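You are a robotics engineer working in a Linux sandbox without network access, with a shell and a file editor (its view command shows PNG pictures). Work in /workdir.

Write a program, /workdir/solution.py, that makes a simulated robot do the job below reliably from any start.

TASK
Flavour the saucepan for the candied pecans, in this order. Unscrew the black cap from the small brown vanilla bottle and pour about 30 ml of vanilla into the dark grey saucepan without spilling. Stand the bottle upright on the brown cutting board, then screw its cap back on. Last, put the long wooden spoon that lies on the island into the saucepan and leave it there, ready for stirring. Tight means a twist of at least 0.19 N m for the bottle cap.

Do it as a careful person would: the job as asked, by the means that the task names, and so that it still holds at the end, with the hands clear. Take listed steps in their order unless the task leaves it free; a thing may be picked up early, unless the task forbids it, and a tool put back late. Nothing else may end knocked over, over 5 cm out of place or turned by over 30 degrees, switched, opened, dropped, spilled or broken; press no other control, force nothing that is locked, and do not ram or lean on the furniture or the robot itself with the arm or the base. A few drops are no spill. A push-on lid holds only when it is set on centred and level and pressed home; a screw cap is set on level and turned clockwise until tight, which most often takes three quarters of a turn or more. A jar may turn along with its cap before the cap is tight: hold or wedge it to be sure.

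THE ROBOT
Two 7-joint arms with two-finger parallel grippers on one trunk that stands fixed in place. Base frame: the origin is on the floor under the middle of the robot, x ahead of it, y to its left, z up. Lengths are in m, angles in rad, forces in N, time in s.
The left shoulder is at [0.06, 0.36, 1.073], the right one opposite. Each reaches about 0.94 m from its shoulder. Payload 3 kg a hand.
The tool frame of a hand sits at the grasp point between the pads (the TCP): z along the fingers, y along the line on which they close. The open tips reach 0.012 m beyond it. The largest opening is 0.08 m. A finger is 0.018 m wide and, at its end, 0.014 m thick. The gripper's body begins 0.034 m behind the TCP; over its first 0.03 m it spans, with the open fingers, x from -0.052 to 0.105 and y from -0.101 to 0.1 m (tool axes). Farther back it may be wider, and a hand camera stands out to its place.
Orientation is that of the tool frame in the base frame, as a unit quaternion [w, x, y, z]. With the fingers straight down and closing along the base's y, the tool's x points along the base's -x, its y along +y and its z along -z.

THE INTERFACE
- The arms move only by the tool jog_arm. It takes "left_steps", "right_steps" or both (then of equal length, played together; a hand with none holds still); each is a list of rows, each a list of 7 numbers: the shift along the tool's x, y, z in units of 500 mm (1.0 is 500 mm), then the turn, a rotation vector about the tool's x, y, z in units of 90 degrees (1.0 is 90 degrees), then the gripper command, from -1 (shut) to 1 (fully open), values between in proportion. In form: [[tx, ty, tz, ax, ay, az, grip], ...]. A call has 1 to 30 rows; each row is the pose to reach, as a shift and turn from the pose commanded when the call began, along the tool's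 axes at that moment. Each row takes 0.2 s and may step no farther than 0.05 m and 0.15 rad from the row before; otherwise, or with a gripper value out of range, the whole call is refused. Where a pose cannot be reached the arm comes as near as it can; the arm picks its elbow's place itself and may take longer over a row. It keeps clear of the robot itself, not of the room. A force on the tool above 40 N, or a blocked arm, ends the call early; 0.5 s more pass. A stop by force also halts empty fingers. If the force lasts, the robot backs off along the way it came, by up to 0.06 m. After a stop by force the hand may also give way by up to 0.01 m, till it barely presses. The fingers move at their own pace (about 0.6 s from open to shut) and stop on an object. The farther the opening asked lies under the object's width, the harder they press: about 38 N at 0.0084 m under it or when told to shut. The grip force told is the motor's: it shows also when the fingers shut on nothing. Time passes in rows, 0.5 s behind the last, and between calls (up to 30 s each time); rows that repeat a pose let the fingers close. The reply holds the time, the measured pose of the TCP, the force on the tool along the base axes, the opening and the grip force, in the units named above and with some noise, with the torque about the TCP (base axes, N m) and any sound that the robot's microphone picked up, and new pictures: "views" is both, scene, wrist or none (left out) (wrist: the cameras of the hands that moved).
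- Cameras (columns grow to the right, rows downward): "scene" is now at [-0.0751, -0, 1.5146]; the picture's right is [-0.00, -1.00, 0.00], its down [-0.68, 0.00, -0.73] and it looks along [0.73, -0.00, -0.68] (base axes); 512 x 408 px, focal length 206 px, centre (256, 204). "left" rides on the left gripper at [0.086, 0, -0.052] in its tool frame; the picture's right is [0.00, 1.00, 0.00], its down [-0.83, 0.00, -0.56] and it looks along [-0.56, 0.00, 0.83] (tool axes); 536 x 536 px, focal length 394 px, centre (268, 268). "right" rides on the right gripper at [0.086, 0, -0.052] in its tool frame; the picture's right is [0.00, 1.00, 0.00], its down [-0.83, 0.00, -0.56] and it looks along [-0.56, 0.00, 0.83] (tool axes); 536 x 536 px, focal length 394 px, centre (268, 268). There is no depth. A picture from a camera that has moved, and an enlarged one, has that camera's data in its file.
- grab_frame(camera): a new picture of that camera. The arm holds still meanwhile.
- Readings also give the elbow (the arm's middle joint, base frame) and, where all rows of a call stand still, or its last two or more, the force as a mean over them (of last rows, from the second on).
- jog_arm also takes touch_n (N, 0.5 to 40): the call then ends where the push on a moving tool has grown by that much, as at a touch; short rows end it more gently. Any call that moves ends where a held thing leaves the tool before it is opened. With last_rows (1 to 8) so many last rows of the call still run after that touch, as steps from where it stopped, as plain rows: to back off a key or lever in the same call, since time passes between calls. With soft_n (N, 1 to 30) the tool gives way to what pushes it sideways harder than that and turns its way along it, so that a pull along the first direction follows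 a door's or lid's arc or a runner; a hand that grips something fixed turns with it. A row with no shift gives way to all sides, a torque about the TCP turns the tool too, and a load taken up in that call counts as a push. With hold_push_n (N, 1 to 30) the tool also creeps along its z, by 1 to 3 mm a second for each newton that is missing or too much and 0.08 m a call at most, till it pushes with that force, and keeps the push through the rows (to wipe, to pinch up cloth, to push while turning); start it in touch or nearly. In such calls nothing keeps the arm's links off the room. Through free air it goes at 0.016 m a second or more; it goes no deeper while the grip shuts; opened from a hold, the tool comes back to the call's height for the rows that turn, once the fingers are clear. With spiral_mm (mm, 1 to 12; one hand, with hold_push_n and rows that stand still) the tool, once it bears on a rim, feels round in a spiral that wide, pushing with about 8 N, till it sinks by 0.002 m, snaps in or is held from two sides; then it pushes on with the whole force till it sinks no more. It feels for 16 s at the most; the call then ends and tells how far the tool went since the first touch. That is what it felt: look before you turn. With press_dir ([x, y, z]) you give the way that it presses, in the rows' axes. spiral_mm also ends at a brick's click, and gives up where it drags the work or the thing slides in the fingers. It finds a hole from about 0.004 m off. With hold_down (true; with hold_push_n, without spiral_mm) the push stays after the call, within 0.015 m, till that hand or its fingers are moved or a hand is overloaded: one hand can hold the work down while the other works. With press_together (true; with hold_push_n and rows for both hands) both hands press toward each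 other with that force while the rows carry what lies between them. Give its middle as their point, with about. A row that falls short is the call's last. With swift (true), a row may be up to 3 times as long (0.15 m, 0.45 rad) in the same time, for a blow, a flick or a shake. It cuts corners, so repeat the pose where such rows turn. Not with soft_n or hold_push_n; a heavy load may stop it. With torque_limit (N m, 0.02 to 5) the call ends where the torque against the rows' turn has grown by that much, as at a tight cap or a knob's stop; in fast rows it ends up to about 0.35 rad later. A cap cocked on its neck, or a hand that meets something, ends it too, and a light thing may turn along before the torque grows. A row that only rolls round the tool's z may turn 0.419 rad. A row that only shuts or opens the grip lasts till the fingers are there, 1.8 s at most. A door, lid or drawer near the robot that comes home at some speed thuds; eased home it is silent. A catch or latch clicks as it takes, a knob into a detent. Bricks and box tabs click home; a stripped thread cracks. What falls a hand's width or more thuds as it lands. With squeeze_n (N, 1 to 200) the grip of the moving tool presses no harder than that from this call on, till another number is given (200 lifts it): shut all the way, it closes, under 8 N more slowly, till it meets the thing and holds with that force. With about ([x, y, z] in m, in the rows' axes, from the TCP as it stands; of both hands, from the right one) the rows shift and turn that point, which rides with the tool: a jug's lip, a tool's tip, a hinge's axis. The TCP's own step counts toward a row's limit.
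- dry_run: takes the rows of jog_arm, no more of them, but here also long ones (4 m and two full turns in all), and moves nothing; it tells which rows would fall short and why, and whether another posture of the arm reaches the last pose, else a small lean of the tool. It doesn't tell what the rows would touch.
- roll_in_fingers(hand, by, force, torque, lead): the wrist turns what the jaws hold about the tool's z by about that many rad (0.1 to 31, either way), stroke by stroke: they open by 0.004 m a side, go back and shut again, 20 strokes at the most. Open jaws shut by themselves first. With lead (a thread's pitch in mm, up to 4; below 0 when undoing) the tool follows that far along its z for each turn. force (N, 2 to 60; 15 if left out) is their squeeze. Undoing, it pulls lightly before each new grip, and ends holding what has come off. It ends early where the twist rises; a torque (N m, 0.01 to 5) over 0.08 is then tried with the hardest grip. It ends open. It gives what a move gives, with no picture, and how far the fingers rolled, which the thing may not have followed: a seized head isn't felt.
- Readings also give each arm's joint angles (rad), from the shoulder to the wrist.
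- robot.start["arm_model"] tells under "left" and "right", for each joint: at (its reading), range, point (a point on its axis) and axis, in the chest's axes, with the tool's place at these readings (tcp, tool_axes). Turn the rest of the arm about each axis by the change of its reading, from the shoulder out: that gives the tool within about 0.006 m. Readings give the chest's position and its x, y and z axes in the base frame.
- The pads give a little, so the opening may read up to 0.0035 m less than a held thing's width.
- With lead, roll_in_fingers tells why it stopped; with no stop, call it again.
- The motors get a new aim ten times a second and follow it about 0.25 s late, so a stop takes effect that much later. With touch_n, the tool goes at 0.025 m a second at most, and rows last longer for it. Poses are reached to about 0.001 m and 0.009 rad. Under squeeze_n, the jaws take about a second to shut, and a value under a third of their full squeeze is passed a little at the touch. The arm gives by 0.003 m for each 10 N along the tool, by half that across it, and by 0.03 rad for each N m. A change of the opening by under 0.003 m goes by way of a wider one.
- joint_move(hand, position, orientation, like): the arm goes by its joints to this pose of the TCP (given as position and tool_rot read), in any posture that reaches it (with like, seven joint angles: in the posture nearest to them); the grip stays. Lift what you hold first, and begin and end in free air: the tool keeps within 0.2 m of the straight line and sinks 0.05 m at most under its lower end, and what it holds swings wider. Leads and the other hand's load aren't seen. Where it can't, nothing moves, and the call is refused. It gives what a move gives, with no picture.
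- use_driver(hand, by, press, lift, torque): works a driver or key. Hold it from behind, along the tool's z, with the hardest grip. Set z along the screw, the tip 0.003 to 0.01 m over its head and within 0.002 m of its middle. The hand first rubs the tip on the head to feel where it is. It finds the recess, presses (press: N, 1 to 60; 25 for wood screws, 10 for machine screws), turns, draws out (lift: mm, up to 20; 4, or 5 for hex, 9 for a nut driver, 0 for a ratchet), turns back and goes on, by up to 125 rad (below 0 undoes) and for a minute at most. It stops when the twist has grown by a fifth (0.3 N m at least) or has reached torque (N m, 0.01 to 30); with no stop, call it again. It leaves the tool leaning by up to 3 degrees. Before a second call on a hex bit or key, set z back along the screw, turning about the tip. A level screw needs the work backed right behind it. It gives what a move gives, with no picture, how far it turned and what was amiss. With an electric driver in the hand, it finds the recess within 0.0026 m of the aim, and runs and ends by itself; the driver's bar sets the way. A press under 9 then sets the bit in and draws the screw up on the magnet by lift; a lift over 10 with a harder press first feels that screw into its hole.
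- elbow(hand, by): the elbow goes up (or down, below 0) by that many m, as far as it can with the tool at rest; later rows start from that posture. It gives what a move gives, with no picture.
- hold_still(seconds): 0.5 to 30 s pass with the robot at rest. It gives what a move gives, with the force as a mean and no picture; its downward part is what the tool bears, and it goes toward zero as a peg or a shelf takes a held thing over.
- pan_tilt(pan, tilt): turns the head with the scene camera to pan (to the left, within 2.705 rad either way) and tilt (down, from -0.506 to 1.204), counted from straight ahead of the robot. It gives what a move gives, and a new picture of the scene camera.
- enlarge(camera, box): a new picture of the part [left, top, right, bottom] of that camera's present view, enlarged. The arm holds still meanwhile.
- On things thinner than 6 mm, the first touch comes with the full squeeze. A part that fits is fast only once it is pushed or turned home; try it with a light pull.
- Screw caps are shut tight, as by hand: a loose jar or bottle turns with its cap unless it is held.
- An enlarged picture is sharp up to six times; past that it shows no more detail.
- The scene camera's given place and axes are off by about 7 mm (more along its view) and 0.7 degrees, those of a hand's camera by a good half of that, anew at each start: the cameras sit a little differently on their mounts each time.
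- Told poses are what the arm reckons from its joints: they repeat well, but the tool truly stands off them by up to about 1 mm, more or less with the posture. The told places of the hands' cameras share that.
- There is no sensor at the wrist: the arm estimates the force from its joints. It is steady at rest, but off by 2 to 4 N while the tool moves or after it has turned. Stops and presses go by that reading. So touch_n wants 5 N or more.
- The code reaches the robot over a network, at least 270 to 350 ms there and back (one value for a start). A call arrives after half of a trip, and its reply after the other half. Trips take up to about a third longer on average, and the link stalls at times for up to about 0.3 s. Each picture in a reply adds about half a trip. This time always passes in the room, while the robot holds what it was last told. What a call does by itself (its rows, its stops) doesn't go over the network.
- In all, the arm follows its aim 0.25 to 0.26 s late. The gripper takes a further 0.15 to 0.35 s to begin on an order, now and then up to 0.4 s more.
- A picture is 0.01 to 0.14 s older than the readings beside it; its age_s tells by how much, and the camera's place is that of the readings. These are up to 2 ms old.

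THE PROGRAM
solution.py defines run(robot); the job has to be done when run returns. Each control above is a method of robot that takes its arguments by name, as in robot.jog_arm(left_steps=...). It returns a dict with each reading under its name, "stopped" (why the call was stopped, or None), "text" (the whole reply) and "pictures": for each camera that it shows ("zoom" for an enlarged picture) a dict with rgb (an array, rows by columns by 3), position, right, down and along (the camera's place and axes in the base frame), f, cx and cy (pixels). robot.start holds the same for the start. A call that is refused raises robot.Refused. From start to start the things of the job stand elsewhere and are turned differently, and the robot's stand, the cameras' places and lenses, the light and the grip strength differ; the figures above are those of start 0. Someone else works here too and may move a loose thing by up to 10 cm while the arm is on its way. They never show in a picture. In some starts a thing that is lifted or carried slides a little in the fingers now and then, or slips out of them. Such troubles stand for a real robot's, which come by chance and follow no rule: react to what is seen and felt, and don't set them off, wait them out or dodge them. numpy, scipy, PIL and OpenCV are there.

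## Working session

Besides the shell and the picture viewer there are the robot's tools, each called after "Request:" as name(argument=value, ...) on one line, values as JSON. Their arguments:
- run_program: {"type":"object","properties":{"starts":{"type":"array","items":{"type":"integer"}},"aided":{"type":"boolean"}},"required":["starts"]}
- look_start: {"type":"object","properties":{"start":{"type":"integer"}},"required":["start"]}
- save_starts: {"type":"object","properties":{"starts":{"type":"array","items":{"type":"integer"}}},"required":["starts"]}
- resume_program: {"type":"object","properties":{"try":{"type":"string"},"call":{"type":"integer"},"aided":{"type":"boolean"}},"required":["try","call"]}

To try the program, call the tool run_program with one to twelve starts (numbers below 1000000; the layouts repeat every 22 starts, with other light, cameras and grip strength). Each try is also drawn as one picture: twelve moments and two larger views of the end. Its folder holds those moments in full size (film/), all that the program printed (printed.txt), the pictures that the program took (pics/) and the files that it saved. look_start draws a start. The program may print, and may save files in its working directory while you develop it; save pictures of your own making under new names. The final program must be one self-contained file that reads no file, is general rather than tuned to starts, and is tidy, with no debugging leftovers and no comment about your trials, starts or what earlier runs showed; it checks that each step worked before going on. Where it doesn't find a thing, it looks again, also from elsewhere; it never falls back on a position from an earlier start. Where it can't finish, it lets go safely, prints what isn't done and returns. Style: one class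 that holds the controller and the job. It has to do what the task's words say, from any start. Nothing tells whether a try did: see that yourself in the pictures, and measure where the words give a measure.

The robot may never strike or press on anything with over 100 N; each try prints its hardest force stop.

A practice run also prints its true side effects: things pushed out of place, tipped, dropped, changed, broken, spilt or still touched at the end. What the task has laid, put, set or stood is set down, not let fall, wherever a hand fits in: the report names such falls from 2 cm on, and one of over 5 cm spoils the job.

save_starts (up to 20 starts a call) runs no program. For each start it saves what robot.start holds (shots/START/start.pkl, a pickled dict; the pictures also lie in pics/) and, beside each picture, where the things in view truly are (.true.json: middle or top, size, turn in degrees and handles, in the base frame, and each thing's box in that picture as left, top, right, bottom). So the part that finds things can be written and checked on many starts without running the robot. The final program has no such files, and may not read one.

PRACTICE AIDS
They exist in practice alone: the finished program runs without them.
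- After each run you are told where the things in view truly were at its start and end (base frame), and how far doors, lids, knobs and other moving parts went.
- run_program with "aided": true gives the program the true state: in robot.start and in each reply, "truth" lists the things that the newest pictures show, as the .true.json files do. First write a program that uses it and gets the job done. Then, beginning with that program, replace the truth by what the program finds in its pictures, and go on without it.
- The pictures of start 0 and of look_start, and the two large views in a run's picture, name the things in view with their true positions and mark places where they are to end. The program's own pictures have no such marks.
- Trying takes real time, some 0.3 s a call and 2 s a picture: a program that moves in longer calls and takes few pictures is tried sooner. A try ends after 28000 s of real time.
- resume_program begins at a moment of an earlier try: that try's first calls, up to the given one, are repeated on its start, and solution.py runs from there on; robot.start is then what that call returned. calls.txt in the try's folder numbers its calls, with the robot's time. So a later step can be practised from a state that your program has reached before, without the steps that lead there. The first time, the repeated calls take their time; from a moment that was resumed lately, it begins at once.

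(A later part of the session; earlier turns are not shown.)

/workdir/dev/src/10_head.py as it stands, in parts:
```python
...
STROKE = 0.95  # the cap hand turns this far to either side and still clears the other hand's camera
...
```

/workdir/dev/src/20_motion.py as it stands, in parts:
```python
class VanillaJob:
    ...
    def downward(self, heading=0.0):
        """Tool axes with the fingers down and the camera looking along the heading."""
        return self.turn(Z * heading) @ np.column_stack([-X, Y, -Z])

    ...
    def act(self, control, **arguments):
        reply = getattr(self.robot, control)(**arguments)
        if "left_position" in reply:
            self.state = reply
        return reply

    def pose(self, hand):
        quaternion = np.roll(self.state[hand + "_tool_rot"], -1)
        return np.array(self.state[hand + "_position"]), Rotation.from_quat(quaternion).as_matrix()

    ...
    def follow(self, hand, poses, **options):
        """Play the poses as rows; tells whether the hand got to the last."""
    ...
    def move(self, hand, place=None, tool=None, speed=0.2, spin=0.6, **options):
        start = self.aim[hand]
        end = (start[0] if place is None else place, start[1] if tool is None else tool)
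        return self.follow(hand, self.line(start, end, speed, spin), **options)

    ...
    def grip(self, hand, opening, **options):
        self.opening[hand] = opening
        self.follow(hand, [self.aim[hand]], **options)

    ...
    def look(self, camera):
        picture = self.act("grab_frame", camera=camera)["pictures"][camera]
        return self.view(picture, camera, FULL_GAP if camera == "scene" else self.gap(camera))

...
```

```bash
cd /workdir/dev; for s in 3 20 13; do echo == $s; ./ev 016_start$s 58 73 | sed 's/| pan.*| cap/| cap/; s/{hand: right,by: 1.9,force: 38,torque: 0.35,lead: 3}//' | grep -v -E "grab_frame|STEP" | cut -c1-170; done
```

```text
== 3
[58] t=108.9 jog_arm {right_steps: 5} p=[0.6212,-0.0231,1.0703] gap=0.0295 F=[-0.4,-0.3,0.6] Tz=-0.03
      true: bottle [0.623,-0.024,0.988] y-74 t0 | cap [0.622,-0.022,1.069] y-103 t0
      true: bottle [0.623,-0.024,0.988] y-74 t0 | cap [0.622,-0.022,1.069] y-103 t0
[61] t=112.0 jog_arm {right_steps: 10,touch_n: 7} p=[0.6213,-0.0233,1.0646] gap=0.0295 F=[0.0,-0.3,0.3] Tz=0.02 stopped in row 7 (right hand): the force on the tool chang
[62] t=113.7 jog_arm {right_steps: 7,touch_n: 7} p=[0.6213,-0.0232,1.0646] gap=0.0295 F=[0.9,0.3,0.4] Tz=-0.08 stopped in row 4 (right hand): the force on the tool change
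[63] t=121.1 roll_in_fingers  p=[0.6203,-0.0231,1.0636] gap=0.0455 F=[-1.1,-4.1,-1.1] Tz=-0.34 fingers rolled: 1.902 strokes: 2
[64] t=125.1 jog_arm {right_steps: 16} p=[0.6218,-0.0233,1.0637] gap=0.0455 F=[1.1,-0.2,0.6] Tz=-0.04
[65] t=132.9 roll_in_fingers  p=[0.6223,-0.0242,1.0628] gap=0.0453 F=[-0.2,-3.7,-2.1] Tz=-0.35 fingers rolled: 1.902 strokes: 2
[66] t=136.9 jog_arm {right_steps: 16} p=[0.6214,-0.0227,1.0629] gap=0.0453 F=[0.1,1.0,-0.4] Tz=-0.07
[67] t=144.6 roll_in_fingers  p=[0.6216,-0.0243,1.0617] gap=0.0453 F=[-1.0,-3.0,-1.9] Tz=-0.28 fingers rolled: 1.902 strokes: 2
[68] t=148.6 jog_arm {right_steps: 16} p=[0.622,-0.0238,1.062] gap=0.0453 F=[-1.6,0.5,0.0] Tz=0.05
[69] t=163.4 roll_in_fingers  p=[0.6216,-0.0238,1.0618] gap=0.0453 F=[-1.8,0.1,0.2] Tz=-0.1 fingers rolled: 0.716 strokes: 2 stopped: the twist at the wrist rose to the t
[70] t=165.2 jog_arm {right_steps: 5} p=[0.6215,-0.0244,1.1648] gap=0.0453 F=[-0.1,0.0,-0.5] Tz=-0.12
[71] t=166.4 jog_arm {left_steps: 1} p=[0.6222,-0.0232,0.9785] gap=0.08 F=[1.1,0.0,2.0] Tz=-0.02
      true: bottle [0.622,-0.013,0.988] y-76 t0 | cap [0.622,-0.013,1.05] y-125 t0
[73] t=169.0 jog_arm {left_steps: 7} p=[0.5519,-0.0236,0.9979] gap=0.08 F=[1.1,-0.7,-2.5] Tz=-0.01
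== 20
[58] t=113.8 jog_arm {right_steps: 5} p=[0.7223,-0.022,1.07] gap=0.0296 F=[-0.1,0.3,0.5] Tz=0.16
      true: bottle [0.719,-0.021,0.988] y78 t0 | cap [0.722,-0.023,1.07] y46 t1
      true: bottle [0.719,-0.021,0.988] y78 t0 | cap [0.722,-0.023,1.07] y46 t1
[61] t=117.2 jog_arm {right_steps: 10,touch_n: 7} p=[0.7221,-0.022,1.0645] gap=0.0296 F=[0.9,0.2,0.5] Tz=-0.08 stopped in row 8 (right hand): the force on the tool change
[62] t=118.9 jog_arm {right_steps: 7,touch_n: 7} p=[0.7219,-0.022,1.0646] gap=0.0296 F=[0.5,-0.2,0.4] Tz=-0.01 stopped in row 4 (right hand): the force on the tool change
[63] t=126.3 roll_in_fingers  p=[0.7223,-0.023,1.0634] gap=0.0458 F=[0.0,-0.8,-0.4] Tz=-0.13 fingers rolled: 1.902 strokes: 2
[64] t=130.4 jog_arm {right_steps: 16} p=[0.7211,-0.0212,1.0636] gap=0.0458 F=[0.4,-0.7,-0.1] Tz=0.1
[65] t=138.2 roll_in_fingers  p=[0.7194,-0.0228,1.0631] gap=0.0486 F=[0.8,-0.5,-1.4] Tz=-0.18 fingers rolled: 1.902 strokes: 2
[66] t=142.2 jog_arm {right_steps: 16} p=[0.7221,-0.0211,1.063] gap=0.0446 F=[0.1,0.0,-0.1] Tz=-0.07
[67] t=150.0 roll_in_fingers  p=[0.7203,-0.0224,1.0621] gap=0.0452 F=[0.7,-0.3,0.2] Tz=-0.14 fingers rolled: 1.902 strokes: 2
[68] t=154.0 jog_arm {right_steps: 16} p=[0.7218,-0.0206,1.0625] gap=0.0452 F=[-0.3,-0.3,-1.0] Tz=0.06
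[69] t=161.8 roll_in_fingers  p=[0.7202,-0.0222,1.0615] gap=0.0454 F=[1.1,-0.5,-0.7] Tz=-0.17 fingers rolled: 1.902 strokes: 2
[70] t=165.8 jog_arm {right_steps: 16} p=[0.7214,-0.0208,1.0614] gap=0.0454 F=[0.6,-0.4,-0.2] Tz=0.0
[71] t=180.9 roll_in_fingers  p=[0.7202,-0.0206,1.061] gap=0.0464 F=[-0.3,0.4,-0.2] Tz=0.05 fingers rolled: 0.733 strokes: 2 stopped: the twist at the wrist rose to the t
[72] t=182.8 jog_arm {right_steps: 5} p=[0.7204,-0.0204,1.1648] gap=0.0452 F=[-0.2,-0.5,-0.6] Tz=0.14
[73] t=184.2 jog_arm {left_steps: 1} p=[0.7217,-0.0215,0.9791] gap=0.08 F=[-1.2,-1.2,-0.6] Tz=0.04
== 13
[58] t=111.4 jog_arm {right_steps: 5} p=[0.6664,-0.028,1.0706] gap=0.0293 F=[-0.8,-0.3,2.2] Tz=-0.02
      true: bottle [0.666,-0.027,0.988] y90 t0 | cap [0.666,-0.029,1.07] y57 t0
      true: bottle [0.666,-0.027,0.988] y90 t0 | cap [0.666,-0.028,1.07] y57 t0
[61] t=115.2 jog_arm {right_steps: 10,touch_n: 7} p=[0.6664,-0.0274,1.0536] gap=0.0293 F=[1.2,1.6,1.5] Tz=-0.13
[62] t=122.6 roll_in_fingers  p=[0.6662,-0.0285,1.052] gap=0.0452 F=[-1.7,1.3,0.1] Tz=0.0 fingers rolled: 1.902 strokes: 2
[63] t=126.6 jog_arm {right_steps: 16} p=[0.6665,-0.0274,1.052] gap=0.0452 F=[1.2,0.7,-2.0] Tz=-0.07
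[64] t=134.4 roll_in_fingers  p=[0.6663,-0.0282,1.0516] gap=0.0447 F=[-6.2,-0.7,-0.4] Tz=0.06 fingers rolled: 1.902 strokes: 2
[65] t=138.4 jog_arm {right_steps: 16} p=[0.6663,-0.026,1.0514] gap=0.0452 F=[-0.4,0.5,-0.6] Tz=-0.05
[66] t=146.2 roll_in_fingers  p=[0.6668,-0.0269,1.05] gap=0.0458 F=[-1.8,0.2,0.5] Tz=0.07 fingers rolled: 1.902 strokes: 2
[67] t=150.2 jog_arm {right_steps: 16} p=[0.6659,-0.0272,1.0504] gap=0.0458 F=[0.8,1.1,-0.1] Tz=-0.16
[68] t=164.6 roll_in_fingers  p=[0.666,-0.0271,1.0499] gap=0.0464 F=[-0.2,1.8,-0.7] Tz=-0.01 fingers rolled: 0.541 strokes: 2 stopped: the twist at the wrist rose to the 
[69] t=166.4 jog_arm {right_steps: 5} p=[0.6664,-0.0272,1.1647] gap=0.0452 F=[0.8,0.7,-1.8] Tz=-0.17
[70] t=167.6 jog_arm {left_steps: 1} p=[0.6665,-0.0277,0.9794] gap=0.08 F=[1.3,-1.1,-1.3] Tz=0.17
      true: bottle [0.666,-0.027,0.988] y88 t0 | cap [0.666,-0.027,1.05] y145 t0
[72] t=170.3 jog_arm {left_steps: 7} p=[0.5963,-0.0276,0.9993] gap=0.08 F=[1.3,-0.7,-1.9] Tz=0.05
      true: bottle [0.666,-0.027,0.988] y88 t0 | cap [0.666,-0.027,1.05] y145 t0
```

```bash
cd /workdir/dev; for s in 0 1 3 5 9 13 16 20; do echo $s $(grep '# neck' ../runs/016_start$s/dev.txt | sed -n '1p;4p;5p' | sed 's/.*\] 0\.[0-9]* \[/[/; s/ERR.*//'); done; cat > x1.py <<'E'
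class T(Dev):
    def run(self):
        self.opening["left"] = 0
        self.look("left")
        for g in (0.058, 0.062, 0.066, 0.072, 0.08):
            self.grip("left", g, views="wrist")
        self.move("left", self.aim["left"][0] + 0.008 * Y, speed=0.02, views="wrist")
JOB = T
E
./build x1.py
```

```text
0 [0.0743 0.0004 0.0016] [ 0.0752 0.0103 -0.0026] [0.074 0.0005 0.0019]
1 [0.0738 0.0002 0.003 ] [ 0.0737 -0.0109 0.0022] [ 0.0735 -0.0004 0.0019]
3 [ 0.0737 -0.0002 0.0036] [ 0.0733 -0.0001 0.0035] [ 0.0743 -0.0001 0.003 ]
5 [0.0742 0.0002 0.0012] [ 0.074 0.0002 -0.0007] [ 0.074 0.0002 -0.0002]
9 [0.0747 0.0004 0.0015] [ 0.0748 -0.0005 0.0011] [0.0748 0.0005 0.0014]
13 [ 0.0737 0.0016 -0.0003] [0.0735 0.0013 0.0003] [0.0735 0.001 0.0001]
16 [0.075 0. 0.0005] [0.075 0.0001 0.0005] [0.075 0.0001 0.0005]
20 [ 0.0722 -0.0004 0.0008] [ 0.0717 -0.0004 -0.0013] [ 0.0725 -0.0004 -0.0013]
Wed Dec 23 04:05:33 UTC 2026
```

Request:
resume_program(try="016_start3", call=70, aided=true)

```text
start 3: the program ran to its end; ended at 175 s after 7 calls; force stops 0; side effects: none; picture: runs/018_start3/film.png
truly, at the start (base frame, m): vanilla bottle middle [0.53, -0.287, 0.982], turned -70.0 degrees; saucepan middle [0.698, 0.089, 0.988], turned -80.0 degrees; cutting board top [0.722, 0.106, 0.921], turned 90.0 degrees; wooden spoon middle [0.479, 0.231, 0.921], turned -94.0 degrees; bottle cap middle [0.53, -0.287, 1.044], turned -71.0 degrees
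truly, at the end (base frame, m): vanilla bottle middle [0.622, -0.021, 0.988], turned -77.0 degrees; saucepan middle [0.698, 0.089, 0.988], turned -80.0 degrees; cutting board top [0.722, 0.106, 0.921], turned 90.0 degrees; wooden spoon middle [0.479, 0.231, 0.921], turned -94.0 degrees; bottle cap middle [0.622, -0.021, 1.05], turned -126.0 degrees; cutting board middle [0.722, 0.106, 0.918], turned 89.0 degrees; patterned bowl middle [0.846, 0.039, 0.946], turned 100.0 degrees; teaspoon middle [0.845, 0.085, 0.956], turned -77.0 degrees; island top drawer middle [0.654, -0.12, 0.752], slid to 0.0 (shut 0.0, open 0.39); small green bowl middle [0.806, -0.263, 0.949], turned 90.0 degrees; bag of pecans middle [0.56, -0.415, 0.97]; tasting spoon middle [0.964, 0.248, 0.972], turned -112.0 degrees; green mug middle [0.962, 0.24, 0.958], turned -84.0 degrees; tasting spoon middle [0.966, 0.252, 0.971], turned -63.0 degrees; measuring spoon middle [1.05, -0.1, 0.924], turned 90.0 degrees; tasting spoon middle [0.957, 0.259, 0.971], turned 101.0 degrees
truly, parts that move: island top drawer slides from 0 (shut) to 390 (open) mm: 0 at the start, 0 to 0 on the way, 0 at the end
```

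```bash
cd /workdir/dev; ./ev '018*' 0 20 | sed 's/| pan.*| cap/| cap/'; cat > x1.py <<'E'
class T(Dev):
    def run(self):
        self.opening["left"] = self.opening["right"] = 0
        self.follow("right", [self.aim["right"]] * 3, hold_push_n=8, spiral_mm=5)
        self.look("left")
        for tq in (0.35, 0.35, 0.35, 0.35, 0.5, 0.7, 1.0):
            self.aim["right"] = self.pose("right")
            r = self.act("roll_in_fingers", hand="right", by=1.9, force=38, torque=tq, lead=3)
            self.aim["right"] = self.pose("right"); self.opening["right"] = 0.045
            self.look("left")
            self.move("right", tool=self.downward(STROKE), spin=0.7)
JOB = T
E
./build x1.py
```

```text
[1] t=165.2 grab_frame {camera: left}
      true: bottle [0.622,-0.024,0.988] y-76 t0 | cap [0.622,-0.024,1.05] y-125 t0
[2] t=166.7 jog_arm {left_steps: 1,views: wrist} p=[0.622,-0.0233,0.9789] gap=0.0582 F=[0.2,1.1,1.8] Tz=-0.12
      true: bottle [0.622,-0.024,0.988] y-76 t0 | cap [0.622,-0.024,1.05] y-125 t0
[3] t=168.3 jog_arm {left_steps: 1,views: wrist} p=[0.6221,-0.023,0.9789] gap=0.0623 F=[-1.3,1.1,-0.6] Tz=0.01
      true: bottle [0.622,-0.022,0.988] y-77 t0 | cap [0.622,-0.022,1.05] y-125 t0
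[4] t=169.9 jog_arm {left_steps: 1,views: wrist} p=[0.6221,-0.0231,0.9789] gap=0.0663 F=[-0.4,0.6,-1.6] Tz=0.01
      true: bottle [0.622,-0.021,0.988] y-77 t0 | cap [0.622,-0.021,1.05] y-126 t0
[5] t=171.5 jog_arm {left_steps: 1,views: wrist} p=[0.6221,-0.023,0.9789] gap=0.0723 F=[-0.3,0.5,-1.4] Tz=0.0
      true: bottle [0.622,-0.021,0.988] y-77 t0 | cap [0.622,-0.021,1.05] y-126 t0
[6] t=172.8 jog_arm {left_steps: 1,views: wrist} p=[0.6221,-0.023,0.9789] gap=0.08 F=[-0.5,0.5,-0.4] Tz=-0.06
      true: bottle [0.622,-0.021,0.988] y-77 t0 | cap [0.622,-0.021,1.05] y-126 t0
[7] t=174.6 jog_arm {left_steps: 4,views: wrist} p=[0.6227,-0.0152,0.9789] gap=0.08 F=[2.6,-2.0,-0.4] Tz=0.22
      true: bottle [0.622,-0.021,0.988] y-77 t0 | cap [0.622,-0.021,1.05] y-126 t0
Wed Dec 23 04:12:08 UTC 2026
```

Request:
resume_program(try="016_start20", call=61, aided=true)

```text
start 20: the program ran to its end; ended at 226 s after 23 calls; force stops 0; side effects: vanilla is still touched; picture: runs/019_start20/film.png
truly, at the start (base frame, m): vanilla bottle middle [0.69, -0.271, 0.982], turned 78.0 degrees; saucepan middle [0.798, 0.089, 0.988], turned -80.0 degrees; cutting board top [0.822, 0.106, 0.921], turned 90.0 degrees; wooden spoon middle [0.578, 0.291, 0.921], turned -95.0 degrees; bottle cap middle [0.69, -0.271, 1.044], turned 78.0 degrees
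truly, at the end (base frame, m): vanilla bottle middle [0.72, -0.021, 0.988], turned 77.0 degrees; saucepan middle [0.798, 0.089, 0.988], turned -80.0 degrees; cutting board top [0.822, 0.106, 0.921], turned 90.0 degrees; wooden spoon middle [0.578, 0.291, 0.921], turned -95.0 degrees; bottle cap middle [0.72, -0.021, 1.05], turned 134.0 degrees; cutting board middle [0.822, 0.106, 0.918], turned 89.0 degrees; patterned bowl middle [0.946, 0.039, 0.946], turned 100.0 degrees; teaspoon middle [0.945, 0.085, 0.956], turned -77.0 degrees; island top drawer middle [0.754, -0.12, 0.752], slid to 0.0 (shut 0.0, open 0.39); sugar spoon middle [0.906, -0.235, 0.962], turned -88.0 degrees; small green bowl middle [0.906, -0.263, 0.949], turned 90.0 degrees; tasting spoon middle [1.064, 0.248, 0.972], turned -112.0 degrees; green mug middle [1.062, 0.24, 0.958], turned -84.0 degrees; tasting spoon middle [1.066, 0.252, 0.971], turned -63.0 degrees
truly, parts that move: island top drawer slides from 0 (shut) to 390 (open) mm: 0 at the start, 0 to 0 on the way, 0 at the end
```

```bash
cd /workdir/dev; ./ev '019*' 0 40 | sed 's/| pan.*| cap/| cap/' | grep -v grab_frame; head -1 ../runs/019*/dev.txt | cut -c250-
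```

```text
[1] t=123.2 jog_arm {right_steps: 3,hold_push_n: 8,spiral_mm: 5} p=[0.7209,-0.0198,1.0538] gap=0.0296 F=[0.2,0.2,-0.6] Tz=0.05 the right tool went since the first touch: [-0.0011,0.0022,-0.0106] stopped in row 3 (right hand): it sank and bears again,or is held from two sides; 
      true: bottle [0.72,-0.021,0.988] y78 t0 | cap [0.72,-0.021,1.053] y46 t0
[3] t=131.2 roll_in_fingers {hand: right,by: 1.9,force: 38,torque: 0.35,lead: 3} p=[0.7203,-0.0205,1.0527] gap=0.0458 F=[1.9,0.0,-1.2] Tz=-0.18 fingers rolled: 1.902 strokes: 2
      true: bottle [0.72,-0.021,0.988] y78 t0 | cap [0.72,-0.021,1.052] y-63 t0
[5] t=135.8 jog_arm {right_steps: 16} p=[0.7198,-0.0208,1.053] gap=0.0458 F=[1.0,-0.6,0.3] Tz=0.01
[6] t=143.5 roll_in_fingers {hand: right,by: 1.9,force: 38,torque: 0.35,lead: 3} p=[0.7199,-0.0209,1.0518] gap=0.0458 F=[1.2,-0.2,0.1] Tz=-0.29 fingers rolled: 1.902 strokes: 2
      true: bottle [0.72,-0.021,0.988] y78 t0 | cap [0.72,-0.021,1.051] y-172 t0
[8] t=148.1 jog_arm {right_steps: 16} p=[0.7201,-0.0205,1.0517] gap=0.0458 F=[-1.2,-0.6,0.6] Tz=0.05
[9] t=162.9 roll_in_fingers {hand: right,by: 1.9,force: 38,torque: 0.35,lead: 3} p=[0.7202,-0.0207,1.0513] gap=0.0458 F=[0.5,0.4,0.0] Tz=-0.07 fingers rolled: 0.716 strokes: 2 stopped: the twist at the wrist rose to the torque asked for
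      true: bottle [0.72,-0.021,0.988] y78 t0 | cap [0.72,-0.021,1.05] y136 t0
[11] t=165.1 jog_arm {right_steps: 4} p=[0.7197,-0.0206,1.0512] gap=0.0458 F=[0.4,-0.3,-0.5] Tz=-0.05
[12] t=177.8 roll_in_fingers {hand: right,by: 1.9,force: 38,torque: 0.35,lead: 3} p=[0.7196,-0.0207,1.0512] gap=0.0458 F=[0.6,-0.1,-0.6] Tz=-0.05 fingers rolled: 0.035 strokes: 2 stopped: the twist at the wrist rose to the torque asked for
      true: bottle [0.72,-0.021,0.988] y78 t0 | cap [0.72,-0.021,1.05] y136 t0
[14] t=180.0 jog_arm {right_steps: 4} p=[0.7194,-0.0207,1.0515] gap=0.0458 F=[0.9,-0.2,-0.8] Tz=0.01
[15] t=192.9 roll_in_fingers {hand: right,by: 1.9,force: 38,torque: 0.5,lead: 3} p=[0.7195,-0.0204,1.0515] gap=0.0458 F=[0.4,0.4,-0.5] Tz=-0.07 fingers rolled: 0.035 strokes: 2 stopped: the twist at the wrist rose to the torque asked for
      true: bottle [0.72,-0.021,0.988] y77 t0 | cap [0.72,-0.021,1.05] y135 t0
[17] t=195.1 jog_arm {right_steps: 4} p=[0.7195,-0.0204,1.0517] gap=0.0458 F=[-0.1,-0.5,0.0] Tz=-0.04
[18] t=209.6 roll_in_fingers {hand: right,by: 1.9,force: 38,torque: 0.7,lead: 3} p=[0.7203,-0.0206,1.052] gap=0.0458 F=[0.5,-0.9,-1.6] Tz=-0.08 fingers rolled: 0.384 strokes: 2 stopped: the twist at the wrist rose to the torque asked for
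      true: bottle [0.72,-0.021,0.988] y77 t0 | cap [0.72,-0.021,1.05] y136 t0
[20] t=212.2 jog_arm {right_steps: 6} p=[0.7203,-0.0203,1.0518] gap=0.0458 F=[0.1,0.0,0.3] Tz=-0.02
[21] t=221.4 roll_in_fingers {hand: right,by: 1.9,force: 38,torque: 1.0,lead: 3} p=[0.718,-0.0188,1.052] gap=0.0458 F=[0.8,0.7,-1.4] Tz=-0.18 fingers rolled: 1.902 strokes: 2
      true: bottle [0.72,-0.021,0.988] y77 t0 | cap [0.72,-0.021,1.05] y134 t0
[23] t=226.0 jog_arm {right_steps: 16} p=[0.7182,-0.019,1.0515] gap=0.0458 F=[0.3,-0.3,-0.5] Tz=0.02
[-0.0011, 0.0022, -0.0106] stopped in row 3 (right hand): it sank and bears again, or is held from two sides; the commanded pose is now the measured one
```

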